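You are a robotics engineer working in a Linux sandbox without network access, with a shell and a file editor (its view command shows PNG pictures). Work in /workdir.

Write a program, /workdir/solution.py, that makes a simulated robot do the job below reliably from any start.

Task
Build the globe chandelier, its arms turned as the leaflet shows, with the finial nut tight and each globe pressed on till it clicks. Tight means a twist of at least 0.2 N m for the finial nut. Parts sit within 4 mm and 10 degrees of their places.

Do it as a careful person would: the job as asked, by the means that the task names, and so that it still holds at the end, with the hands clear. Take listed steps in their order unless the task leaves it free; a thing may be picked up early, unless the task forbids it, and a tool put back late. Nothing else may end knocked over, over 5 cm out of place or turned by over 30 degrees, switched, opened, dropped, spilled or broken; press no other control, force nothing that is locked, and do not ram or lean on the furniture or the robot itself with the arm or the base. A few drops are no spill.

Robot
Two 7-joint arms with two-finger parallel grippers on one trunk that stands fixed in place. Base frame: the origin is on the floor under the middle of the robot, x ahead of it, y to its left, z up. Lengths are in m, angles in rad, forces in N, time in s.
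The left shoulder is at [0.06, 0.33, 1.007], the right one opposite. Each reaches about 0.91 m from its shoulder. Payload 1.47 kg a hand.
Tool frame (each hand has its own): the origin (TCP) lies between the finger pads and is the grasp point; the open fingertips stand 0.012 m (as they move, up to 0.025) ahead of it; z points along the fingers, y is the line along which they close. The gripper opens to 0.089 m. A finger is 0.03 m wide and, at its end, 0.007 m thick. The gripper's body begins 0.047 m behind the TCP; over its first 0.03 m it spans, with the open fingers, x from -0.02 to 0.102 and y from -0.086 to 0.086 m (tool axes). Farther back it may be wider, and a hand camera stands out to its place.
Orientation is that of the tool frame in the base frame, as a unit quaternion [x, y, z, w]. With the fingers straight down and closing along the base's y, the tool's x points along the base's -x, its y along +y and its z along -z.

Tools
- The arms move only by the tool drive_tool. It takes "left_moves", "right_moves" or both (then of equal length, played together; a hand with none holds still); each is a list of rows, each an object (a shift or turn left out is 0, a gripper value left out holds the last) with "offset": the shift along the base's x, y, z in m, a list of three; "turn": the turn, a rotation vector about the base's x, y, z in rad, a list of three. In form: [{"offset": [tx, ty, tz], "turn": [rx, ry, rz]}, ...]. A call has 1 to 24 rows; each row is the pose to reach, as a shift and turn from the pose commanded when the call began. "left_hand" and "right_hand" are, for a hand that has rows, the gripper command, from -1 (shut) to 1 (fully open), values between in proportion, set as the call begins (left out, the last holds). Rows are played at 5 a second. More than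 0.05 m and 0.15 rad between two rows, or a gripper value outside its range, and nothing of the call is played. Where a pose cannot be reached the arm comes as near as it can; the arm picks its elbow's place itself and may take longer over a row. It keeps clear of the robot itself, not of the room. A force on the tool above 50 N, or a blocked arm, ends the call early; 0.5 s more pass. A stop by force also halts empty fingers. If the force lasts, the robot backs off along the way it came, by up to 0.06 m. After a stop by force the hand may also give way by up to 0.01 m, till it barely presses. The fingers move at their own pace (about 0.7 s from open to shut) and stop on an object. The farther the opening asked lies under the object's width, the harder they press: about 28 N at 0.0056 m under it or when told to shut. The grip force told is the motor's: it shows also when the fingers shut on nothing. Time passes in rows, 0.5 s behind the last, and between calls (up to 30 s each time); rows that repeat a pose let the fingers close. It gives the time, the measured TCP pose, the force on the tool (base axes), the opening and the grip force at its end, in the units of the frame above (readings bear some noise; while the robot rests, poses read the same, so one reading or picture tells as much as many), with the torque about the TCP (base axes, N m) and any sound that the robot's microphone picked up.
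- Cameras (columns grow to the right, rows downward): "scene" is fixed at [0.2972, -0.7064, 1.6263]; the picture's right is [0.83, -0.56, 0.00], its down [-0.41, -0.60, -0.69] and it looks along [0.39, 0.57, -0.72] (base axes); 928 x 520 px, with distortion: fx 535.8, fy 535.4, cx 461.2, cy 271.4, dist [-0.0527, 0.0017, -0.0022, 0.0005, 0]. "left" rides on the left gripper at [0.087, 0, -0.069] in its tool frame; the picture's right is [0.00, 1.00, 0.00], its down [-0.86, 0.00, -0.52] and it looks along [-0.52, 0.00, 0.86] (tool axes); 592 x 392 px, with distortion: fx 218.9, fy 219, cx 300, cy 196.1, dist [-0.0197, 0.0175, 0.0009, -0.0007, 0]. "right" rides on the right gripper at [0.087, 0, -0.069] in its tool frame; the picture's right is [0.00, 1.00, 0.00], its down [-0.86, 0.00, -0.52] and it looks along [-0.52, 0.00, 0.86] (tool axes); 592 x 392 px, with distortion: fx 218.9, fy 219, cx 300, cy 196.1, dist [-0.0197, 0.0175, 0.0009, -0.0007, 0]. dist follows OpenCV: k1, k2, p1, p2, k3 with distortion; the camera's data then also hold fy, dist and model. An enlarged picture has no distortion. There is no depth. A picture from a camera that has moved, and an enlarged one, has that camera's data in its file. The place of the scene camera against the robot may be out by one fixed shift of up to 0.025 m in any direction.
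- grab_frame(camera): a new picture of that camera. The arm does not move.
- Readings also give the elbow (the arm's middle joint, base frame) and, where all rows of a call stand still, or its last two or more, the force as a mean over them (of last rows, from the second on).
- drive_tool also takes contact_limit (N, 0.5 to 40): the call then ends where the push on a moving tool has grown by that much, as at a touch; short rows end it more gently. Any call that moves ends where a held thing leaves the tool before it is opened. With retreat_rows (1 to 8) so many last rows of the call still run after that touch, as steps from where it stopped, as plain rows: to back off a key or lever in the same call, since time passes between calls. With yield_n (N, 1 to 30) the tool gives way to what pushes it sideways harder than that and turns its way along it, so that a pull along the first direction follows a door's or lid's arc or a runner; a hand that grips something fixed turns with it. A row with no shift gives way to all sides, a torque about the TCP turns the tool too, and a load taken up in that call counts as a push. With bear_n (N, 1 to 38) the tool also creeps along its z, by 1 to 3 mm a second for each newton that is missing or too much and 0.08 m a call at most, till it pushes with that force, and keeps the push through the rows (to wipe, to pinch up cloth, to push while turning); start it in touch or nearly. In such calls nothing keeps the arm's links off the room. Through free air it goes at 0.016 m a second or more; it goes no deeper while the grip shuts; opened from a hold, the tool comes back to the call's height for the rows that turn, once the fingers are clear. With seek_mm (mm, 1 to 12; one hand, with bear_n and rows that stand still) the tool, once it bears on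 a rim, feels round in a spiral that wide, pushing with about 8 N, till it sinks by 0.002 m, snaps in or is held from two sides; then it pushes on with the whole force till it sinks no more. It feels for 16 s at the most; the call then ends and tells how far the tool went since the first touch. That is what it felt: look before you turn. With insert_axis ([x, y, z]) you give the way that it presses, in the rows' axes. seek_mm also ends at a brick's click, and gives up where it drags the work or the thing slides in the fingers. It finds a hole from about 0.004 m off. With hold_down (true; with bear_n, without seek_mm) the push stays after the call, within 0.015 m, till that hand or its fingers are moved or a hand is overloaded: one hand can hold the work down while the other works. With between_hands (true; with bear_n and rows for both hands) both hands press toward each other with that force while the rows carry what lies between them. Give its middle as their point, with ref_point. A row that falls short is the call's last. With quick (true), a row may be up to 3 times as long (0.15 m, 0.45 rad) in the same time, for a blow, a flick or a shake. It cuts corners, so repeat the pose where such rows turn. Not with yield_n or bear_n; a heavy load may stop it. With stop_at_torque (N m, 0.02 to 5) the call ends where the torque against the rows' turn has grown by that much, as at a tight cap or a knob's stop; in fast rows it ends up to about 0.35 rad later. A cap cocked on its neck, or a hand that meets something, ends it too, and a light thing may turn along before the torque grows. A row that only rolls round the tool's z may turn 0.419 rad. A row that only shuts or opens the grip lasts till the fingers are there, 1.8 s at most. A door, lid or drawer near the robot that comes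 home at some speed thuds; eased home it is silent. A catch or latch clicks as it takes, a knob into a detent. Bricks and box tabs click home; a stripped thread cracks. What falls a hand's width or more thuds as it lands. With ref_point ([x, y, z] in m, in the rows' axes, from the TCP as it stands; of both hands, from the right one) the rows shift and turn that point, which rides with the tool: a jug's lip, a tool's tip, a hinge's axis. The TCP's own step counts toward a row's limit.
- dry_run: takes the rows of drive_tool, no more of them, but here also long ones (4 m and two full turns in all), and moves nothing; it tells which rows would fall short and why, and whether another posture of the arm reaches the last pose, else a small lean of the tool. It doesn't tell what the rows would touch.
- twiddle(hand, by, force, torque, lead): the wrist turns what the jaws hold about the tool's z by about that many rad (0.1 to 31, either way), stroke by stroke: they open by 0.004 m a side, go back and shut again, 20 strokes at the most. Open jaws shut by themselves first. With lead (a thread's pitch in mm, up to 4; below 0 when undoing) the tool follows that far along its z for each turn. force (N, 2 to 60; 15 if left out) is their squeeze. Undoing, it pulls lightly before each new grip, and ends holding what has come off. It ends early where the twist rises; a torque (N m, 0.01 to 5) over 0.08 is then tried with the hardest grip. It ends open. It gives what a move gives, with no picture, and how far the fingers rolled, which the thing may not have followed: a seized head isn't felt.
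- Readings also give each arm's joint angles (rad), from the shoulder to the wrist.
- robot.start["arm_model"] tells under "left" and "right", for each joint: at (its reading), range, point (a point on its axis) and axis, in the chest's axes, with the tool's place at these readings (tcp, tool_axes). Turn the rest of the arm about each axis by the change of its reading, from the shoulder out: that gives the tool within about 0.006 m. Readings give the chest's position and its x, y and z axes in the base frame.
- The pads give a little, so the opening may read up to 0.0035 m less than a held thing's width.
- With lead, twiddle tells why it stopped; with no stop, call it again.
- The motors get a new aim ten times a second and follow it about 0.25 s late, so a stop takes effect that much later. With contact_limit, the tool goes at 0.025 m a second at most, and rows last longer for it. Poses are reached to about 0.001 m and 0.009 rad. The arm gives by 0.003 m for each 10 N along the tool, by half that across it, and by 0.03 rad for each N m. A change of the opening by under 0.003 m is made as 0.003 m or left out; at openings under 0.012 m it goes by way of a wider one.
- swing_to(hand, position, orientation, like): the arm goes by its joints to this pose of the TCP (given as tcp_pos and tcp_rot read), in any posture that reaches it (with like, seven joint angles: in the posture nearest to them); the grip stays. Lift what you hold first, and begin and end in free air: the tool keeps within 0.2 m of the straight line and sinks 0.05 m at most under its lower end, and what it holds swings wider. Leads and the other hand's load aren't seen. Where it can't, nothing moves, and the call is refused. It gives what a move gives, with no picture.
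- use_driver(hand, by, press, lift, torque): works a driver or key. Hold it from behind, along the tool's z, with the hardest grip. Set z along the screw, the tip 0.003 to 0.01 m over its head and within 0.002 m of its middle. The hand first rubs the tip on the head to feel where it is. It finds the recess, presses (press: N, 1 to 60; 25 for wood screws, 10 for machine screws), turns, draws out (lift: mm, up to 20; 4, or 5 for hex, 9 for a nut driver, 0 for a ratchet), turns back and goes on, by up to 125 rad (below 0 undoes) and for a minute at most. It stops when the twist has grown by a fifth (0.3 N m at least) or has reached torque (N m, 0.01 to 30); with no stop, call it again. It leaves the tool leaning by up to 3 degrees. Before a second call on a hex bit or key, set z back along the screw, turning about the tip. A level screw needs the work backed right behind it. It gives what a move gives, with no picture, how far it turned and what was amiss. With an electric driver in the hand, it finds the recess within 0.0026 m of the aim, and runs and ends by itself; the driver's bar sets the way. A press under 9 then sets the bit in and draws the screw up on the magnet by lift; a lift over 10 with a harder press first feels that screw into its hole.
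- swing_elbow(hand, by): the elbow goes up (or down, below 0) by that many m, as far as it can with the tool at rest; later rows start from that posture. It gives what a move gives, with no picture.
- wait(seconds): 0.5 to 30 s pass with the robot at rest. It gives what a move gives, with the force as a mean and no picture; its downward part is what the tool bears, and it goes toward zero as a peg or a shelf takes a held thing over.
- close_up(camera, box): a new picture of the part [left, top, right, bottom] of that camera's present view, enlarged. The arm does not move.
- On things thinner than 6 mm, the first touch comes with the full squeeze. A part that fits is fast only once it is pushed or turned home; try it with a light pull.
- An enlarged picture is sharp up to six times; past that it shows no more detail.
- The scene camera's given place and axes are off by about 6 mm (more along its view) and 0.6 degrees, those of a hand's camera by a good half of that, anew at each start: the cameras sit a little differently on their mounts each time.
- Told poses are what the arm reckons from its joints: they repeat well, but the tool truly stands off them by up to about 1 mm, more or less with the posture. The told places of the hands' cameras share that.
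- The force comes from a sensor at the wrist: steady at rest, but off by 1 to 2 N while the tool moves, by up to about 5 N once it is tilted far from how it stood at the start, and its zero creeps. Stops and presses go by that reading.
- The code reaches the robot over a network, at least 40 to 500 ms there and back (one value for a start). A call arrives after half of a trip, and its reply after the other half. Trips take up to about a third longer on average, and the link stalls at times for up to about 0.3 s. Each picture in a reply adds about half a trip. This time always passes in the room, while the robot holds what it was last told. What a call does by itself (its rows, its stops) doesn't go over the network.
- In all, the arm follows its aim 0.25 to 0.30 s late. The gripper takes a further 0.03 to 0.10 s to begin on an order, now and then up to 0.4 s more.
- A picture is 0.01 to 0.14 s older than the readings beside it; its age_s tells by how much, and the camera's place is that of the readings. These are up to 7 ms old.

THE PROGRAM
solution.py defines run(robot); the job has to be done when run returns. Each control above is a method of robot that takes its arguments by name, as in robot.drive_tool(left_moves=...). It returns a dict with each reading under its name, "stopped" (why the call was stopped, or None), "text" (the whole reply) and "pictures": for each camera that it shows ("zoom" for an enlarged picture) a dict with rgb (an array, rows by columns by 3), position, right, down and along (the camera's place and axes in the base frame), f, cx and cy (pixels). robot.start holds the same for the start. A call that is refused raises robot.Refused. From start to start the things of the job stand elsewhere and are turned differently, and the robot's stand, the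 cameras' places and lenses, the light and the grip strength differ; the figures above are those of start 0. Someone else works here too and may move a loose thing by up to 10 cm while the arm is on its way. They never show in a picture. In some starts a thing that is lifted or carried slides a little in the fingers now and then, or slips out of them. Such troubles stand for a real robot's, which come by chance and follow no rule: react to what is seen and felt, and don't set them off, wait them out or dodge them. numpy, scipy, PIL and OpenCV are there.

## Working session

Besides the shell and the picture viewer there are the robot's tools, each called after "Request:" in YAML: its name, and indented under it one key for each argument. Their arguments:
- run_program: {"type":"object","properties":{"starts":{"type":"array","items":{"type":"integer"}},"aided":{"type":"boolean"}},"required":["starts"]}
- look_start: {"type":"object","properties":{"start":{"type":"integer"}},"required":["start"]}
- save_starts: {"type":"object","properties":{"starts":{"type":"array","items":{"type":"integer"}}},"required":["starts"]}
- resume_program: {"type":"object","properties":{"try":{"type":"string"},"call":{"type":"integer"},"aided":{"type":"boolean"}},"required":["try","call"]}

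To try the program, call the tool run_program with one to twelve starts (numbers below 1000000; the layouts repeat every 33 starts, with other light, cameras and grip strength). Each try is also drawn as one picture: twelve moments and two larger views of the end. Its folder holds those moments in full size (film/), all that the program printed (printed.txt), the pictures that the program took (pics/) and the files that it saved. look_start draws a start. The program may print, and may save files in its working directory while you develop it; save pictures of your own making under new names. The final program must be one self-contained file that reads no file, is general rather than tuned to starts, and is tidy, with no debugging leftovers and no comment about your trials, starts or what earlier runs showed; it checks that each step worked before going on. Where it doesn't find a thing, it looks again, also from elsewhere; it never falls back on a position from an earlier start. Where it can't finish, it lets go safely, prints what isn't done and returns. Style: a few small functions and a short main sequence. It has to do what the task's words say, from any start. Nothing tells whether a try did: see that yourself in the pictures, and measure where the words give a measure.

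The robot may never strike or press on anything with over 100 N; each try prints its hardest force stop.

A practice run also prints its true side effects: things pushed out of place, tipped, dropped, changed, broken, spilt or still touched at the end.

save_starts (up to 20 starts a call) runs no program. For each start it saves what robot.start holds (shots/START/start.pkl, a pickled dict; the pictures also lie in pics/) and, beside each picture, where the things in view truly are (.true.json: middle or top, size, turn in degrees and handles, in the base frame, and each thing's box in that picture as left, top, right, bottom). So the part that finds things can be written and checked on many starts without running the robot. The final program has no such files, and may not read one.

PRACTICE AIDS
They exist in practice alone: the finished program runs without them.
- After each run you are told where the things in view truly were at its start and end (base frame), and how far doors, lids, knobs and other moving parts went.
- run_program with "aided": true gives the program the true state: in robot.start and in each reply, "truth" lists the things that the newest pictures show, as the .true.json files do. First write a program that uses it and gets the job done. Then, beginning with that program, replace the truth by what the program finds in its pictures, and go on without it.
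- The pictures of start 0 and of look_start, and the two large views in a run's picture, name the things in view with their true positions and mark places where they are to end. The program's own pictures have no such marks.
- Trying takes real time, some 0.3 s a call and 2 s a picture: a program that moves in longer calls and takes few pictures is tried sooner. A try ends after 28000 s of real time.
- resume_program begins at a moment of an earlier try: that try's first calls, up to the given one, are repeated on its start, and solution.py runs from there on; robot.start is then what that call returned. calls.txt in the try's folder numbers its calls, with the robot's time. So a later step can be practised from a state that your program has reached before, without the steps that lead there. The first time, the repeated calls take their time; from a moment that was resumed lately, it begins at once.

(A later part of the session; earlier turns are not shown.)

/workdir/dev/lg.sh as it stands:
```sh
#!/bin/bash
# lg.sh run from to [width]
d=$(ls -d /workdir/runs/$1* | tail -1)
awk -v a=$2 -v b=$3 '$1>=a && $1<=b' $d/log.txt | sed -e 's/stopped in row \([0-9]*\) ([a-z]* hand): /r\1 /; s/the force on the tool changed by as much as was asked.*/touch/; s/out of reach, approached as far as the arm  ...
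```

Request:
run_program:
  starts: [0,1,2,4,5,6]
  aided: true

```text
start 0: the program ran to its end; ended at 1370 s after 647 calls; force stops 0; side effects: none; picture: runs/014_start0/film.png
truly, at the start (base frame, m): chandelier stem middle [0.739, 0.041, 0.835], turned -73.0 degrees; long brass arm middle [0.69, 0.315, 0.76], turned -2.0 degrees; spacer sleeve middle [0.576, -0.455, 0.755], turned -101.0 degrees; medium brass arm middle [0.728, 0.425, 0.76], turned 7.0 degrees; spacer sleeve middle [0.71, -0.396, 0.755], turned -92.0 degrees; short brass arm middle [0.673, 0.242, 0.76], turned 8.0 degrees; opal globe middle [0.569, -0.25, 0.775], turned -90.0 degrees; opal globe middle [0.654, -0.25, 0.775], turned -90.0 degrees; opal globe middle [0.739, -0.25, 0.775], turned -90.0 degrees; opal globe middle [0.569, -0.335, 0.775], turned -90.0 degrees; opal globe middle [0.654, -0.335, 0.775], turned -90.0 degrees; opal globe middle [0.739, -0.335, 0.775], turned -90.0 degrees; finial nut middle [0.758, -0.461, 0.753], turned -103.0 degrees
truly, at the end (base frame, m): chandelier stem middle [0.573, -0.049, 0.835], turned -81.0 degrees; long brass arm middle [0.573, -0.049, 0.82], turned -81.0 degrees; spacer sleeve middle [0.573, -0.049, 0.835], turned -105.0 degrees; medium brass arm middle [0.573, -0.049, 0.87], turned -22.0 degrees; short brass arm middle [0.573, -0.049, 0.92], turned 37.0 degrees; opal globe middle [0.549, 0.099, 0.849], turned 136.0 degrees; opal globe middle [0.596, -0.197, 0.849], turned -81.0 degrees; opal globe middle [0.466, -0.006, 0.899], turned -162.0 degrees; opal globe middle [0.68, -0.092, 0.899], turned 39.0 degrees; opal globe middle [0.636, 0.0, 0.949], turned 106.0 degrees; finial nut middle [0.573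, -0.049, 0.933], turned -116.0 degrees
75 127s trouble: the long arm is not in the fingers
103 182s trouble: the long arm is not on its seat
179 327s trouble: the medium arm is not in the fingers
207 377s trouble: the medium arm did not go on
349 636s trouble: the finial nut did not go on
535 1186s stands 0.0003
540 1199s stands 0.0008
555 1216s click True True
565 1233s stands -0.0011 -0.0003
574 1257s stands 0.0008
582 1266s click True
587 1274s stands -0.0007
593 1287s stands 0.0008
603 1298s click True
608 1306s stands -0.0004
613 1318s stands 0.0007
621 1327s click True
625 1334s stands -0.0005
630 1344s stands 0.0008
640 1355s click True
645 1364s stands -0.0006

start 1: the program ran to its end; ended at 590 s after 364 calls; force stops 0; side effects: none; picture: runs/014_start1/film.png
truly, at the start (base frame, m): chandelier stem middle [0.674, -0.006, 0.835], turned -57.0 degrees; long brass arm middle [0.706, 0.303, 0.76], turned -5.0 degrees; spacer sleeve middle [0.586, -0.406, 0.755], turned -86.0 degrees; medium brass arm middle [0.686, 0.415, 0.76], turned -11.0 degrees; spacer sleeve middle [0.651, -0.431, 0.755], turned -60.0 degrees; short brass arm middle [0.696, 0.204, 0.76], turned -3.0 degrees; opal globe middle [0.569, -0.25, 0.775], turned -90.0 degrees; opal globe middle [0.654, -0.25, 0.775], turned -90.0 degrees; opal globe middle [0.739, -0.25, 0.775], turned -90.0 degrees; opal globe middle [0.569, -0.335, 0.775], turned -90.0 degrees; opal globe middle [0.654, -0.335, 0.775], turned -90.0 degrees; opal globe middle [0.739, -0.337, 0.775], turned -87.0 degrees; finial nut middle [0.726, -0.423, 0.753], turned -87.0 degrees
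truly, at the end (base frame, m): chandelier stem middle [0.569, -0.049, 0.835], turned -20.0 degrees; long brass arm middle [0.569, -0.049, 0.82], turned -80.0 degrees; spacer sleeve middle [0.569, -0.05, 0.885], turned -76.0 degrees; medium brass arm middle [0.569, -0.049, 0.87], turned -20.0 degrees; spacer sleeve middle [0.57, -0.049, 0.835], turned -109.0 degrees; short brass arm middle [0.569, -0.049, 0.92], turned 40.0 degrees; opal globe middle [0.569, -0.25, 0.775], turned -90.0 degrees; opal globe middle [0.654, -0.25, 0.775], turned -90.0 degrees; opal globe middle [0.739, -0.25, 0.775], turned -90.0 degrees; opal globe middle [0.569, -0.335, 0.775], turned -90.0 degrees; opal globe middle [0.654, -0.335, 0.775], turned -90.0 degrees; opal globe middle [0.739, -0.337, 0.775], turned -87.0 degrees; finial nut middle [1.032, 0.46, 0.754], turned 41.0 degrees
144 231s trouble: the medium arm is not on its seat
270 440s trouble: the finial nut does not get tight
284 462s trouble: the finial nut is nowhere to be seen
297 482s trouble: the finial nut is nowhere to be seen
310 504s trouble: the finial nut is nowhere to be seen
323 524s trouble: the finial nut is nowhere to be seen
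336 544s trouble: the finial nut is nowhere to be seen
349 564s trouble: the finial nut is nowhere to be seen
362 585s Not done: the finial nut is nowhere to be seen

start 2: the program ran to its end; ended at 911 s after 517 calls; force stops 0; side effects: none; picture: runs/014_start2/film.png
truly, at the start (base frame, m): chandelier stem middle [0.7, -0.043, 0.835], turned -89.0 degrees; long brass arm middle [0.749, 0.302, 0.76], turned 3.0 degrees; spacer sleeve middle [0.537, -0.406, 0.755], turned -80.0 degrees; medium brass arm middle [0.697, 0.417, 0.76], turned 11.0 degrees; spacer sleeve middle [0.603, -0.448, 0.755], turned -90.0 degrees; short brass arm middle [0.748, 0.165, 0.76], turned 2.0 degrees; opal globe middle [0.569, -0.25, 0.775], turned -90.0 degrees; opal globe middle [0.654, -0.25, 0.775], turned -90.0 degrees; opal globe middle [0.739, -0.25, 0.775], turned -90.0 degrees; opal globe middle [0.569, -0.335, 0.775], turned -90.0 degrees; opal globe middle [0.654, -0.335, 0.775], turned -90.0 degrees; opal globe middle [0.739, -0.335, 0.775], turned -90.0 degrees; finial nut middle [0.726, -0.449, 0.753], turned -64.0 degrees; leaflet middle [0.917, -0.273, 0.873], turned -88.0 degrees
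truly, at the end (base frame, m): chandelier stem middle [0.569, -0.051, 0.835], turned -80.0 degrees; long brass arm middle [0.569, -0.051, 0.82], turned -80.0 degrees; medium brass arm middle [0.57, -0.051, 0.87], turned -19.0 degrees; spacer sleeve middle [0.569, -0.051, 0.835], turned -76.0 degrees; short brass arm middle [0.57, -0.051, 0.92], turned 40.0 degrees; opal globe middle [0.543, 0.097, 0.849], turned 135.0 degrees; opal globe middle [0.596, -0.199, 0.849], turned -79.0 degrees; opal globe middle [0.461, -0.013, 0.899], turned -168.0 degrees; opal globe middle [0.678, -0.089, 0.899], turned 40.0 degrees; opal globe middle [0.631, 0.001, 0.949], turned 41.0 degrees; finial nut middle [0.569, -0.051, 0.933], turned -74.0 degrees
408 764s stands -0.0004
413 776s stands 0.0003
428 788s click True True
438 802s stands -0.0018 -0.0008
447 824s stands 0.0004
455 830s click True
460 837s stands -0.0011
466 848s stands 0.0001
476 857s click True
481 863s stands -0.0011
486 874s stands 0.0003
494 880s click True
498 886s stands -0.0010
502 894s stands 0.0001
511 902s click True
515 907s stands -0.0010

start 4: the program ran to its end; ended at 978 s after 515 calls; force stops 0; side effects: none; picture: runs/014_start4/film.png
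truly, at the start (base frame, m): chandelier stem middle [0.694, 0.026, 0.835], turned -72.0 degrees; long brass arm middle [0.752, 0.324, 0.76], turned -1.0 degrees; spacer sleeve middle [0.571, -0.409, 0.755], turned -77.0 degrees; medium brass arm middle [0.656, 0.418, 0.76], turned 16.0 degrees; spacer sleeve middle [0.645, -0.401, 0.755], turned -95.0 degrees; short brass arm middle [0.763, 0.199, 0.76], turned 14.0 degrees; opal globe middle [0.569, -0.25, 0.775], turned -90.0 degrees; opal globe middle [0.654, -0.249, 0.775], turned -97.0 degrees; opal globe middle [0.739, -0.25, 0.775], turned -90.0 degrees; opal globe middle [0.569, -0.335, 0.775], turned -90.0 degrees; opal globe middle [0.654, -0.335, 0.775], turned -90.0 degrees; opal globe middle [0.739, -0.335, 0.775], turned -90.0 degrees; finial nut middle [0.727, -0.427, 0.753], turned -67.0 degrees
truly, at the end (base frame, m): chandelier stem middle [0.581, -0.048, 0.835], turned -80.0 degrees; long brass arm middle [0.582, -0.048, 0.82], turned -81.0 degrees; spacer sleeve middle [0.582, -0.048, 0.885], turned -68.0 degrees; medium brass arm middle [0.581, -0.048, 0.87], turned -21.0 degrees; spacer sleeve middle [0.582, -0.048, 0.835], turned -92.0 degrees; short brass arm middle [0.581, -0.048, 0.92], turned 39.0 degrees; opal globe middle [0.558, 0.1, 0.849], turned 130.0 degrees; opal globe middle [0.606, -0.196, 0.849], turned -86.0 degrees; opal globe middle [0.474, -0.006, 0.899], turned 161.0 degrees; opal globe middle [0.689, -0.089, 0.899], turned 40.0 degrees; opal globe middle [0.519, -0.098, 0.949], turned -124.0 degrees; opal globe middle [0.644, 0.002, 0.949], turned 41.0 degrees; finial nut middle [0.581, -0.048, 0.933], turned -74.0 degrees
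305 647s trouble: the globe does not sit right in the fingers
404 817s stands 0.0006
409 830s stands 0.0002
423 843s click True True
433 858s stands -0.0005 -0.0009
442 881s stands 0.0001
450 888s click True
455 895s stands -0.0011
461 907s stands 0.0004
471 916s click True
476 923s stands -0.0012
481 934s stands -0.0001
489 942s click True
493 947s stands -0.0012
498 957s stands 0.0000
508 966s click True
513 974s stands -0.0012

start 5: the program ran to its end; ended at 902 s after 509 calls; force stops 0; side effects: none; picture: runs/014_start5/film.png
truly, at the start (base frame, m): chandelier stem middle [0.737, 0.005, 0.835], turned -77.0 degrees; long brass arm middle [0.754, 0.306, 0.76], turned -1.0 degrees; spacer sleeve middle [0.549, -0.448, 0.755], turned -65.0 degrees; medium brass arm middle [0.668, 0.429, 0.76], turned 22.0 degrees; spacer sleeve middle [0.729, -0.403, 0.755], turned -81.0 degrees; short brass arm middle [0.677, 0.204, 0.76], turned -16.0 degrees; opal globe middle [0.569, -0.25, 0.775], turned -90.0 degrees; opal globe middle [0.654, -0.25, 0.775], turned -90.0 degrees; opal globe middle [0.739, -0.25, 0.775], turned -90.0 degrees; opal globe middle [0.569, -0.335, 0.775], turned -90.0 degrees; opal globe middle [0.654, -0.335, 0.775], turned -90.0 degrees; opal globe middle [0.739, -0.335, 0.775], turned -90.0 degrees; finial nut middle [0.736, -0.461, 0.753], turned -88.0 degrees
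truly, at the end (base frame, m): chandelier stem middle [0.569, -0.051, 0.835], turned -79.0 degrees; long brass arm middle [0.57, -0.051, 0.82], turned -79.0 degrees; spacer sleeve middle [0.57, -0.051, 0.835], turned -59.0 degrees; medium brass arm middle [0.569, -0.051, 0.87], turned -20.0 degrees; spacer sleeve middle [0.569, -0.051, 0.885], turned -68.0 degrees; short brass arm middle [0.569, -0.051, 0.92], turned 40.0 degrees; opal globe middle [0.541, 0.097, 0.849], turned 131.0 degrees; opal globe middle [0.598, -0.198, 0.849], turned -79.0 degrees; opal globe middle [0.461, -0.012, 0.899], turned 161.0 degrees; opal globe middle [0.678, -0.089, 0.899], turned 40.0 degrees; opal globe middle [0.508, -0.103, 0.949], turned -124.0 degrees; opal globe middle [0.63, 0.001, 0.949], turned 41.0 degrees; finial nut middle [0.569, -0.051, 0.933], turned -96.0 degrees
402 758s stands 0.0004
407 770s stands 0.0008
421 781s click True True
431 796s stands -0.0007 -0.0004
440 818s stands 0.0008
448 824s click True
453 830s stands -0.0005
459 841s stands 0.0008
469 849s click True
474 856s stands -0.0004
479 867s stands 0.0008
486 872s click True
490 878s stands -0.0006
494 886s stands 0.0007
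503 893s click True
507 898s stands -0.0003

start 6: the program ran to its end; ended at 1126 s after 624 calls; force stops 0; side effects: none; picture: runs/014_start6/film.png
truly, at the start (base frame, m): chandelier stem middle [0.709, -0.031, 0.835], turned -84.0 degrees; long brass arm middle [0.689, 0.302, 0.76], turned -3.0 degrees; spacer sleeve middle [0.704, -0.473, 0.755], turned -70.0 degrees; medium brass arm middle [0.633, 0.391, 0.76], turned 14.0 degrees; spacer sleeve middle [0.651, -0.46, 0.755], turned -85.0 degrees; short brass arm middle [0.603, 0.182, 0.76], turned -9.0 degrees; opal globe middle [0.569, -0.25, 0.775], turned -90.0 degrees; opal globe middle [0.654, -0.25, 0.775], turned -90.0 degrees; opal globe middle [0.739, -0.25, 0.775], turned -90.0 degrees; opal globe middle [0.569, -0.335, 0.775], turned -90.0 degrees; opal globe middle [0.654, -0.335, 0.775], turned -90.0 degrees; opal globe middle [0.739, -0.335, 0.775], turned -90.0 degrees; finial nut middle [0.825, -0.329, 0.753], turned -99.0 degrees
truly, at the end (base frame, m): chandelier stem middle [0.58, -0.048, 0.835], turned -80.0 degrees; long brass arm middle [0.581, -0.048, 0.82], turned -80.0 degrees; spacer sleeve middle [0.581, -0.049, 0.885], turned -61.0 degrees; medium brass arm middle [0.581, -0.048, 0.87], turned -19.0 degrees; spacer sleeve middle [0.58, -0.048, 0.835], turned -120.0 degrees; short brass arm middle [0.581, -0.048, 0.92], turned 40.0 degrees; opal globe middle [0.553, 0.099, 0.849], turned 131.0 degrees; opal globe middle [0.608, -0.196, 0.849], turned -79.0 degrees; opal globe middle [0.472, -0.01, 0.899], turned 167.0 degrees; opal globe middle [0.689, -0.086, 0.899], turned 45.0 degrees; opal globe middle [0.52, -0.1, 0.949], turned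 176.0 degrees; opal globe middle [0.642, 0.003, 0.949], turned 41.0 degrees; finial nut middle [0.58, -0.048, 0.933], turned -109.0 degrees
87 128s trouble: the long arm did not go on
101 156s trouble: the long arm did not go on
199 306s trouble: the medium arm is not in the fingers
329 505s trouble: the finial nut did not go on
514 967s stands 0.0000
519 979s stands -0.0011
534 993s click True True
544 1008s stands -0.0012 -0.0021
553 1031s stands -0.0006
561 1038s click True
566 1045s stands -0.0019
572 1057s stands -0.0012
582 1066s click True
587 1074s stands -0.0026
592 1085s stands -0.0008
599 1091s click True
603 1097s stands -0.0020
608 1107s stands -0.0013
617 1115s click True
622 1122s stands -0.0024
```

```bash
cd /workdir
dev/lg.sh 014_start1 236 272 260; echo; dev/lg.sh 014_start1 126 150 200
```

```text
236 370s FIT seen_on_seat short arm [235,236] (0.5697 -0.0501 0.9026 y40.2 r-0.0 p-0.0) q0.90 d [-0.1 0.2 2.6] truth [0.569,-0.049] z0.900 y40 t0
237 374s l travel<park [0.4603 0.3605 1.0274] y45 l0.2 F [-0.2,0.0,0.7] T [0.0,-0.06,0.01] g 0.0357 q 0.1 -0.3 -2.4 
238 376s r grip<release [ 0.46 -0.3601 1.0302] y-45 l0.1 F [0.0,0.3,0.3] T [-0.05,0.01,-0.01] g 0.0889 q -0.0 -0.3 -2.4 
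239 377s r travel<find [ 0.6004 -0.3298 1.03 ] y-20 l0.3 F [0.3,0.0,0.3] T [0.0,0.04,0.0] g 0.0889 q 0.0 0.2 -2.8 
240 377s SPOT finial nut ['0.724 -0.422 0']
241 377s FIT find finial nut [241] (0.7263 -0.4244 0.7403 y0.0 r0.0 p0.0) q0.97 d [ 2.3 -2.4 0.3] truth [0.726,-0.423] z0.740 y-87 t0
242 379s r grip<release [ 0.6001 -0.3302 1.0295] y-20 l0.1 F [0.2,0.4,0.2] T [-0.06,0.04,-0.01] g 0.0502 q 0.0 0.2 -2.8 
243 382s r travel<take [ 0.7083 -0.4415 1.015 ] y-90 l0.3 F [0.4,0.5,0.3] T [-0.08,0.06,-0.01] g 0.0502 q -0.1 0.8 -1.8 
244 383s r travel<take [ 0.7258 -0.4441 0.8492] y-90 l0.2 F [0.7,0.1,-0.2] T [-0.01,0.12,0.0] g 0.0502 q -0.0 0.9 -1.8 
245 383s FIT take finial nut [245] (0.7257 -0.4237 0.7413 y-90.0 r0.0 p0.0) q1.00 d [-0.7 -0.6 1. ] truth [0.726,-0.423] z0.740 y-87 t0
246 385s r take<pick_up [ 0.7255 -0.4235 0.8215] y-90 l0.0 F [0.4,0.4,0.3] T [-0.05,0.06,-0.01] g 0.0502 q -0.0 0.9 -1.8 
247 387s r take<pick_up [ 0.7257 -0.4238 0.7703] y-90 l0.0 F [0.3,0.4,0.2] T [-0.06,0.06,0.0] g 0.0502 q -0.0 0.9 -1.8 
248 389s r grip<take [ 0.7258 -0.4236 0.7702] y-90 l0.0 F [0.2,0.4,0.1] T [-0.05,0.05,0.0] g 0.027 q -0.0 0.9 -1.8 
249 390s r take<pick_up [ 0.7258 -0.4242 0.8499] y-90 l0.0 F [0.3,0.2,-0.8] T [-0.03,0.05,-0.01] g 0.027 q -0.0 0.8 -1.8 
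250 393s r travel<look_past_load [ 0.7114 -0.4213 1.0141] y-90 l0.0 F [0.4,0.1,-0.6] T [-0.01,0.06,-0.01] g 0.027 q -0.1 0.8 -1.8 
251 397s r travel<look_past_load [ 0.5749 -0.0803 1.0154] y-80 l0.2 F [0.5,0.1,-0.5] T [-0.02,0.08,-0.01] g 0.027 q 0.5 0.3 -1.3 
252 398s r travel<look_past_load [ 0.5754 -0.0802 0.9763] y-80 l0.4 F [0.4,0.1,-0.2] T [-0.02,0.08,-0.01] g 0.027 q 0.5 0.3 -1.3 
254 398s FIT sight stem [253,254] (0.5693 -0.0496 0.7407 y100.0 r-0.0 p-0.0) q0.78 d [0.6 0.5 0.7] truth [0.569,-0.049] z0.740 y-20 t0
255 398s FIT check_hold finial nut [255] (0.5751 -0.0802 0.9466 y-80.1 r0.4 p0.2) q0.97 d [-0.1 -0.3 -0.9] truth [0.575,-0.08] z0.946 y-75 t0
256 400s r lower<put_on [ 0.5702 -0.0492 0.9655] y-80 l0.2 F [0.4,0.6,-0.6] T [-0.09,0.08,-0.01] g 0.027 q 0.5 0.4 -1.2 
257 401s r lower<put_on [ 0.5693 -0.0492 0.957 ] y-80 l0.1 F [-1.4,0.0,-3.8] T [-0.03,0.04,-0.01] g 0.027 q 0.5 0.4 -1.2 STOP r4 touch
258 402s r lower<put_on [ 0.5709 -0.0498 0.96 ] y-80 l0.3 F [0.6,0.0,0.3] T [-0.03,0.08,-0.01] g 0.027 q 0.5 0.4 -1.2 STOP r3 touch
259 424s r tighten<put_on [ 0.5693 -0.0478 0.9565] y-140 l0.3 F [0.6,0.3,0.6] T [-0.06,0.1,-0.01] g 0.0 q 0.5 0.4 -0.2 STOP the grip shut on nothing {'heard': 'thud','fingers rolled': 4.189,'strokes': 2}
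260 424s r tighten<put_on [ 0.5715 -0.0495 0.9567] y-140 l0.3 F [0.6,0.0,0.5] T [0.0,0.1,-0.01] g 0.0 q 0.5 0.4 -0.2 
261 427s r tighten<put_on [ 0.5716 -0.0497 0.9566] y-140 l0.3 F [0.4,0.2,0.3] T [-0.04,0.07,-0.01] g 0.0 q 0.5 0.4 -0.2 STOP the jaws are shut,and hold nothing {'fingers rolled': 0.0,'strokes': 0}
262 428s r tighten<put_on [ 0.5701 -0.05 0.9566] y-140 l0.2 F [0.4,0.4,0.3] T [-0.07,0.07,0.0] g 0.0 q 0.5 0.4 -0.2 
263 430s r tighten<put_on [ 0.5701 -0.05 0.9566] y-140 l0.2 F [0.5,0.3,0.3] T [-0.05,0.08,0.0] g 0.0 q 0.5 0.4 -0.2 STOP the jaws are shut,and hold nothing {'fingers rolled': 0.0,'strokes': 0}
264 430s r tighten<put_on [ 0.5716 -0.0499 0.9565] y-140 l0.2 F [0.4,0.1,0.6] T [-0.03,0.07,-0.01] g 0.0 q 0.5 0.4 -0.2 
265 433s r tighten<put_on [ 0.5715 -0.0498 0.9565] y-140 l0.2 F [0.4,0.1,0.2] T [-0.02,0.07,-0.01] g 0.0 q 0.5 0.4 -0.2 STOP the jaws are shut,and hold nothing {'fingers rolled': 0.0,'strokes': 0}
266 434s r tighten<put_on [ 0.5699 -0.0499 0.9569] y-140 l0.2 F [0.3,0.0,0.6] T [0.0,0.06,-0.01] g 0.0 q 0.5 0.4 -0.2 
267 436s r tighten<put_on [ 0.5699 -0.05 0.9568] y-140 l0.2 F [0.7,0.2,0.5] T [-0.03,0.11,-0.01] g 0.0 q 0.5 0.4 -0.2 STOP the jaws are shut,and hold nothing {'fingers rolled': 0.0,'strokes': 0}
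268 437s r tighten<put_on [ 0.5715 -0.0497 0.9566] y-140 l0.3 F [0.4,0.2,0.4] T [-0.03,0.08,-0.01] g 0.0 q 0.5 0.4 -0.2 
269 439s r tighten<put_on [ 0.5715 -0.0497 0.9566] y-140 l0.3 F [0.4,0.2,0.6] T [-0.03,0.07,-0.01] g 0.0 q 0.5 0.4 -0.2 STOP the jaws are shut,and hold nothing {'fingers rolled': 0.0,'strokes': 0}
270 440s r tighten<put_on [ 0.5716 -0.0497 0.9567] y-140 l0.3 F [0.3,0.1,0.5] T [-0.02,0.06,-0.01] g 0.0 q 0.5 0.4 -0.2 
270 440s PRINT trouble: the finial nut does not get tight
271 441s r grip<release [ 0.5714 -0.0498 0.9566] y-140 l0.2 F [0.4,0.2,0.5] T [-0.03,0.07,-0.01] g 0.0498 q 0.5 0.4 -0.2 
272 442s r travel<park [ 0.5708 -0.0492 1.0151] y-140 l0.2 F [0.0,0.0,0.2] T [-0.01,0.01,-0.01] g 0.0498 q 0.5 0.4 -0.2 

126 202s l travel<take [0.6472 0.4229 1.0154] y-11 l0.3 F [-0.3,0.0,0.0] T [-0.01,-0.06,0.0] g 0.0357 q 0.5 0.6 2.5 
127 205s l travel<take [0.6483 0.4229 0.85 ] y-11 l0.3 F [-0.3,-0.1,0.0] T [0.01,-0.05,0.0] g 0.0357 q 0.5 0.7 2.4 
129 205s FIT take medium arm [128,129] (0.6857 0.4150 0.7420 y-10.9 r0.0 p-0.0) q0.76 d [-0.6 -0.7 -0.1] truth [0.686,0.415] z0.740 y-11 t0
130 207s l take<pick_up [0.6268 0.426 0.8201] y-11 l0.3 F [-0.1,-0.1,0.2] T [0.02,-0.02,0.0] g 0.0357 q 0.6 0.7 2.4 
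131 209s l take<pick_up [0.6268 0.4264 0.7699] y-11 l0.3 F [-0.3,-0.2,0.2] T [0.03,-0.05,0.01] g 0.0357 q 0.5 0.8 2.3 
132 211s l grip<take [0.6267 0.4263 0.7699] y-11 l0.4 F [-0.3,-0.3,0.3] T [0.06,-0.03,-0.04] g 0.0122 q 0.5 0.8 2.3 
133 213s l take<pick_up [0.6274 0.4262 0.8503] y-11 l0.3 F [0.2,-0.4,-0.5] T [0.04,0.02,-0.01] g 0.0118 q 0.6 0.7 2.4 
134 214s l travel<look_past_load [0.6264 0.4257 0.8758] y-11 l0.3 F [0.1,-0.1,0.1] T [0.0,0.01,0.01] g 0.0 q 0.6 0.7 2.4 STOP r1 the held thing left the tool; the commanded pose is now the measured on
135 215s l grip<release [0.6265 0.4258 0.876 ] y-11 l0.3 F [-0.3,0.0,0.2] T [-0.02,-0.04,0.01] g 0.0361 q 0.6 0.7 2.4 
136 216s l travel<seen_on_seat [0.6262 0.4259 1.015 ] y-11 l0.2 F [-0.3,-0.4,0.1] T [0.04,-0.06,0.01] g 0.0361 q 0.6 0.5 2.5 
137 221s l travel<seen_on_seat [0.5734 0.2131 1.0148] y176 l0.1 F [-0.3,0.0,0.2] T [-0.02,-0.04,0.01] g 0.0361 q 0.7 0.2 0.1 
138 227s l travel<seen_on_seat [0.5201 0.0002 1.015 ] y3 l0.3 F [0.1,0.1,0.0] T [-0.03,0.01,0.0] g 0.0361 q 0.7 0.3 -2.5 
139 228s l travel<seen_on_seat [ 0.5124 -0.029 1.015 ] y-20 l0.2 F [-0.1,0.1,-0.1] T [-0.03,-0.01,0.01] g 0.0361 q 0.7 0.4 -2.8 
141 228s FIT seen_on_seat medium arm [140,141] (0.5699 -0.0501 0.8538 y-20.7 r0.0 p0.0) q0.18 FAIL d [ 1.1 -0.1 3.8] truth [0.687,0.417] z0.740 y-8 t0
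142 231s l travel<seen_on_seat [ 0.5125 -0.0287 1.0151] y20 l0.1 F [-0.2,-0.1,0.0] T [0.0,-0.03,0.0] g 0.0361 q 0.8 0.4 -2.2 
144 231s FIT seen_on_seat medium arm [143,144] (0.5698 -0.0500 0.8475 y-23.2 r0.0 p0.0) q0.13 FAIL d [ 1. -0. -2.5] truth [0.687,0.417] z0.740 y-8 t0
144 231s PRINT trouble: the medium arm is not on its seat
145 235s l travel<park [0.4598 0.36 1.0297] y45 l0.2 F [-0.2,0.1,0.1] T [-0.02,-0.03,-0.01] g 0.0361 q 0.5 -0.3 -2.3 
146 237s l swing<park [0.4603 0.3599 1.0306] y45 l0.1 F [-0.2,0.1,0.0] T [-0.02,-0.03,0.01] g 0.0361 q -0.0 -0.3 -2.4 
147 238s l grip<release [0.4602 0.3598 1.0304] y45 l0.1 F [-0.2,0.0,0.3] T [-0.01,-0.03,0.01] g 0.0885 q -0.0 -0.3 -2.4 
148 240s l travel<find [0.6004 0.3308 1.0294] y20 l0.3 F [-0.1,-0.1,-0.1] T [0.0,-0.02,0.01] g 0.0885 q 0.0 0.2 -2.8 
149 240s SPOT medium arm ['0.694 0.416 -9','0.678 0.204 -3','0.798 0.402 -6']
```

```bash
cd /workdir && dev/lg.sh 014_start0 84 106 200; echo;  dev/lg.sh 014_start0 196 208 200; echo; dev/lg.sh 014_start0 340 372 230
```

```text
84 142s l grip<release [0.6004 0.33 1.0294] y20 l0.1 F [-0.2,-0.2,0.3] T [0.04,-0.03,0.01] g 0.0355 q 0.0 0.2 -2.8 
85 144s l travel<take [0.6295 0.3161 1.0148] y-2 l0.2 F [0.0,0.0,0.5] T [-0.01,0.01,0.0] g 0.0355 q -0.3 0.3 -3.1 
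86 146s l travel<take [0.6295 0.317 0.8497] y-2 l0.2 F [-0.2,-0.4,0.7] T [0.06,-0.03,0.0] g 0.0355 q -0.3 0.5 -3.0 
88 146s FIT take long arm [87,88] (0.6885 0.3149 0.7417 y-1.8 r0.0 p-0.0) q0.63 d [-0.7 0.2 0.3] truth [0.69,0.314] z0.740 y-2 t0
89 150s l take<pick_up [0.6083 0.318 0.8197] y-2 l0.2 F [-0.1,-0.7,0.7] T [0.11,-0.02,-0.01] g 0.0355 q -0.3 0.5 -3.0 
90 152s l take<pick_up [0.608 0.3173 0.7691] y-2 l0.1 F [0.4,-0.5,0.8] T [0.09,0.06,0.0] g 0.0355 q -0.3 0.6 -3.0 
91 154s l grip<take [0.608 0.3175 0.7694] y-2 l0.1 F [0.2,-0.3,0.7] T [0.06,-0.02,0.06] g 0.0121 q -0.3 0.6 -3.0 
92 156s l take<pick_up [0.6079 0.3177 0.849 ] y-2 l0.3 F [0.0,-0.3,-2.1] T [0.06,0.19,0.0] g 0.0121 q -0.3 0.4 -3.0 
93 158s l travel<look_past_load [0.6081 0.3175 0.9577] y-2 l0.2 F [-0.1,-0.8,0.5] T [0.13,-0.02,0.0] g 0.0 q -0.4 0.3 -3.1 STOP r4 the held thing left the tool; the commanded pose is now the measured 
94 159s l grip<release [0.6083 0.3174 0.9578] y-2 l0.2 F [0.0,-0.8,0.4] T [0.12,-0.01,0.0] g 0.0359 q -0.4 0.3 -3.1 
95 160s l travel<seen_on_seat [0.6073 0.317 1.0146] y-2 l0.2 F [0.2,-0.7,0.2] T [0.12,0.03,-0.01] g 0.0359 q -0.4 0.3 -3.1 
96 166s l travel<seen_on_seat [0.5786 0.1435 1.0143] y170 l0.2 F [-0.1,-0.5,0.5] T [0.08,0.0,0.0] g 0.0359 q 0.1 0.3 0.2 
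97 170s l travel<seen_on_seat [0.5611 0.0318 1.0146] y-80 l0.2 F [-0.5,-0.6,0.5] T [0.1,-0.08,0.0] g 0.0359 q 0.4 0.4 2.3 
99 170s FIT seen_on_seat long arm [98,99] (0.5740 -0.0488 0.8059 y-83.6 r0.0 p0.0) q0.00 FAIL d [ 1.8 -0. 5.9] truth [0.692,0.31] z0.740 y-3 t0
100 177s l travel<seen_on_seat [0.5602 0.0319 1.0145] y103 l0.3 F [-0.7,-0.5,0.3] T [0.1,-0.08,-0.01] g 0.0359 q 0.1 0.4 -0.7 
101 182s l travel<seen_on_seat [0.56 0.0318 1.0141] y-41 l0.2 F [0.0,-0.4,0.5] T [0.07,-0.01,0.0] g 0.0359 q -0.2 0.6 -3.0 
103 182s FIT seen_on_seat long arm [102,103] (0.5742 -0.0483 0.8041 y-84.6 r-0.0 p0.0) q0.01 FAIL d [1.4 0.3 4.1] truth [0.692,0.31] z0.740 y-3 t0
103 182s PRINT trouble: the long arm is not on its seat
104 186s l travel<park [0.4592 0.3597 1.0299] y45 l0.3 F [-0.3,-0.6,0.5] T [0.09,-0.04,-0.01] g 0.0359 q -0.9 -0.4 -2.6 
105 188s l swing<park [0.4601 0.3601 1.0293] y45 l0.2 F [-0.3,-0.8,0.6] T [0.12,-0.05,-0.01] g 0.0359 q -0.0 -0.3 -2.4 
106 190s l grip<release [0.4599 0.3599 1.0294] y45 l0.3 F [-0.2,-0.8,0.4] T [0.12,-0.03,-0.01] g 0.0885 q -0.0 -0.3 -2.4 

196 357s l take<pick_up [0.6648 0.419 0.8486] y7 l0.1 F [-0.2,-0.9,-1.3] T [0.12,0.11,-0.02] g 0.0121 q -0.4 0.6 -3.0 
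197 359s l travel<look_past_load [0.6643 0.4184 1.0153] y7 l0.1 F [-0.2,-0.8,-1.2] T [0.11,0.08,-0.02] g 0.0121 q -0.4 0.5 -3.0 
198 364s l travel<look_past_load [ 0.6184 -0.0158 1.0161] y-21 l0.3 F [-0.5,-0.7,-1.5] T [0.16,0.03,-0.01] g 0.0121 q 0.3 0.8 -2.8 
199 365s l travel<look_past_load [ 0.6181 -0.015 0.9758] y-21 l0.4 F [-0.6,-0.3,-1.0] T [0.11,0.02,-0.01] g 0.0121 q 0.2 0.8 -2.8 
201 365s FIT sight stem [200,201] (0.5714 -0.0484 0.7404 y99.7 r0.0 p-0.0) q0.84 d [-0.1 2.5 0.4] truth [0.572,-0.049] z0.740 y-80 t0
203 365s FIT check_hold medium arm [202,203] (0.6742 -0.0364 0.9467 y-20.2 r0.1 p-0.0) q0.80 d [-0.2 -0.1 -1.9] truth [0.675,-0.037] z0.945 y-20 t0
203 365s FIT check_hold medium arm [202,203] (0.6742 -0.0364 0.9467 y-20.2 r0.1 p-0.0) q0.80 d [ 0.2 -0.1 1.3] truth [0.675,-0.037] z0.945 y-20 t0
203 365s FIT check_hold medium arm [202,203] (0.6746 -0.0366 0.9346 y-20.5 r0.1 p3.9) q0.22 FAIL d [ 1.9 -0.2 -7.6] truth [0.675,-0.037] z0.945 y-20 t0
203 365s FIT check_hold medium arm [202,203] (0.6739 -0.0363 0.9334 y-20.3 r0.2 p5.1) q0.19 FAIL d [ 2. -0.2 -5.6] truth [0.675,-0.037] z0.945 y-20 t0
204 370s l lower<put_on [ 0.5155 -0.0282 0.9641] y-20 l0.3 F [0.0,-0.6,-1.4] T [0.13,0.12,-0.01] g 0.0121 q 0.1 0.4 -2.6 
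205 373s l lower<put_on [ 0.5151 -0.0274 0.944 ] y-20 l0.2 F [-2.3,1.2,1.0] T [0.14,0.03,0.02] g 0.0121 q 0.1 0.5 -2.6 STOP r7 touch
206 374s l lower<put_on [ 0.5153 -0.0276 0.944 ] y-20 l0.3 F [-2.2,1.1,1.0] T [0.16,0.04,0.04] g 0.0121 q 0.1 0.5 -2.6 STOP r3 touch
207 377s l lower<put_on [ 0.515 -0.0265 0.9635] y-21 l0.5 F [-0.3,-0.8,-1.2] T [0.17,0.07,-0.02] g 0.0121 q 0.1 0.4 -2.7 
207 377s PRINT trouble: the medium arm did not go on
208 378s l travel<set_down [ 0.5146 -0.0266 1.0146] y-21 l0.5 F [-0.4,-0.5,-1.2] T [0.13,0.06,-0.01] g 0.0121 q 0.1 0.4 -2.7 

340 620s r travel<look_past_load [ 0.7058 -0.4532 1.0131] y-90 l0.2 F [-0.3,1.1,-0.9] T [-0.16,-0.01,0.0] g 0.0269 q -0.1 0.8 -1.8 
341 624s r travel<look_past_load [ 0.5769 -0.0781 1.0149] y-81 l0.4 F [-0.2,0.9,-0.7] T [-0.13,-0.02,0.01] g 0.0269 q 0.5 0.3 -1.3 
342 626s r travel<look_past_load [ 0.5762 -0.0774 0.9757] y-81 l0.2 F [0.0,1.0,-0.9] T [-0.14,0.02,0.01] g 0.0269 q 0.5 0.4 -1.3 
344 626s FIT sight stem [343,344] (0.5750 -0.0477 0.7408 y99.2 r-0.0 p-0.0) q0.71 d [ 0.5 -3.1 0.8] truth [0.572,-0.049] z0.740 y-80 t0
345 626s FIT check_hold finial nut [345] (0.5763 -0.0767 0.9450 y-80.8 r0.1 p1.2) q0.82 d [-0.4 0.5 -1.2] truth [0.575,-0.078] z0.943 y-95 t1
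346 631s r lower<put_on [ 0.5758 -0.0491 0.9672] y-81 l1.0 F [0.2,0.9,-0.8] T [-0.14,0.06,0.02] g 0.0269 q 0.6 0.4 -1.2 
347 632s r lower<put_on [ 0.5762 -0.0492 0.9622] y-81 l0.8 F [-0.3,1.0,-0.1] T [-0.13,-0.06,0.0] g 0.0269 q 0.6 0.4 -1.2 STOP r5 touch
348 634s r lower<put_on [ 0.5754 -0.0494 0.9623] y-81 l0.9 F [-0.4,0.9,0.4] T [-0.15,-0.03,0.01] g 0.0269 q 0.6 0.4 -1.2 STOP r3 touch
349 636s r lower<put_on [ 0.5746 -0.0464 0.9664] y-80 l1.4 F [-0.1,0.9,-0.5] T [-0.14,0.0,0.03] g 0.0269 q 0.6 0.4 -1.2 
349 636s PRINT trouble: the finial nut did not go on
350 637s r travel<park [ 0.574 -0.0461 1.0143] y-80 l1.8 F [0.1,1.2,-1.3] T [-0.18,0.03,0.02] g 0.0269 q 0.6 0.4 -1.2 
351 640s r travel<park [ 0.4591 -0.3595 1.0294] y-45 l0.3 F [-0.1,1.3,-1.1] T [-0.18,0.0,0.02] g 0.0269 q 0.3 -0.3 -2.4 
352 643s r travel<look_past_load [ 0.5797 -0.0761 1.0157] y-81 l0.1 F [-0.3,1.0,-1.2] T [-0.15,-0.03,0.0] g 0.0269 q 0.5 0.4 -1.3 
353 644s r travel<look_past_load [ 0.5802 -0.0775 0.9785] y-81 l0.1 F [-0.2,1.2,-0.6] T [-0.17,-0.02,0.02] g 0.0269 q 0.5 0.4 -1.3 
355 644s FIT sight stem [354,355] (0.5750 -0.0478 0.7410 y99.0 r-0.0 p-0.0) q0.68 d [-0.1 0.1 1. ] truth [0.572,-0.049] z0.740 y-80 t0
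356 644s FIT check_hold finial nut [356] (0.5804 -0.0769 0.9470 y-80.8 r-0.0 p0.6) q0.90 d [ 0.1 0.1 -0.7] truth [0.579,-0.078] z0.946 y-95 t1
357 648s r lower<put_on [ 0.574 -0.0475 0.9672] y-81 l0.6 F [-0.3,1.0,-1.1] T [-0.14,-0.02,0.01] g 0.0269 q 0.6 0.4 -1.2 
358 649s r lower<put_on [ 0.5738 -0.0481 0.9596] y-81 l0.8 F [-0.7,0.8,0.1] T [-0.14,-0.03,0.02] g 0.0269 q 0.6 0.4 -1.2 STOP r4 touch
359 651s r lower<put_on [ 0.5738 -0.0481 0.9596] y-81 l0.8 F [-0.8,0.6,0.2] T [-0.14,-0.02,0.03] g 0.0269 q 0.6 0.4 -1.2 STOP r2 touch
360 716s r tighten<put_on [ 0.5742 -0.0492 0.9568] y29 l0.5 F [-0.1,0.8,-0.2] T [-0.13,0.0,0.02] g 0.041 q 0.8 0.4 3.1 {'fingers rolled': 20.071,'strokes': 7}
361 717s r tighten<put_on [ 0.5747 -0.0479 0.957 ] y29 l0.3 F [-0.4,0.6,-0.6] T [-0.09,-0.04,0.01] g 0.041 q 0.8 0.4 3.1 
362 777s r tighten<put_on [ 0.5742 -0.0498 0.9553] y49 l0.9 F [0.2,0.8,0.2] T [-0.14,0.05,0.02] g 0.041 q 0.7 0.4 2.7 {'fingers rolled': 15.359,'strokes': 6}
363 778s r tighten<put_on [ 0.574 -0.0483 0.9553] y49 l0.1 F [0.1,1.0,-0.1] T [-0.17,0.02,0.01] g 0.041 q 0.7 0.4 2.7 
364 842s r tighten<put_on [ 0.574 -0.0494 0.9549] y105 l0.4 F [0.1,0.5,-0.3] T [-0.09,0.03,0.02] g 0.0402 q 0.5 0.4 1.8 STOP the twist at the wrist rose to the torque asked for {'fingers rolled': 4.974,'strokes': 8}
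365 844s r grip<release [ 0.574 -0.0494 0.9549] y105 l0.4 F [0.1,0.6,-0.4] T [-0.1,0.03,0.02] g 0.0499 q 0.5 0.4 1.8 
366 845s r travel<seen_on_seat [ 0.5737 -0.049 1.0144] y105 l0.4 F [0.7,1.1,-0.8] T [-0.18,0.12,0.02] g 0.0499 q 0.5 0.4 1.8 
367 850s r travel<seen_on_seat [ 0.575 -0.0482 1.0194] y-81 l0.1 F [0.2,0.4,-0.4] T [-0.08,0.06,0.01] g 0.0499 q 0.2 0.4 -1.1 
368 850s FIT seen_on_seat finial nut [368] (0.5737 -0.0476 0.9212 y-81.0 r0.0 p0.0) q0.93 d [-0.5 -1.2 1.2] truth [0.572,-0.049] z0.920 y-117 t0
369 854s r travel<park [ 0.4595 -0.3599 1.0304] y-46 l0.1 F [0.0,0.7,-0.4] T [-0.11,0.02,0.02] g 0.0499 q -0.1 -0.3 -2.4 
370 856s r grip<release [ 0.4597 -0.3601 1.0303] y-45 l0.0 F [0.1,1.2,-0.4] T [-0.19,0.04,0.02] g 0.0889 q -0.1 -0.3 -2.4 
371 858s r travel<find [ 0.5998 -0.3296 1.0303] y-20 l0.1 F [0.1,0.5,0.0] T [-0.1,0.03,0.02] g 0.0889 q -0.1 0.2 -2.8 
372 858s SPOT globe ['0.662 -0.338 0','0.662 -0.248 0','0.572 -0.336 0','0.572 -0.248 0','0.750 -0.248 0','0.746 -0.338 0']
```

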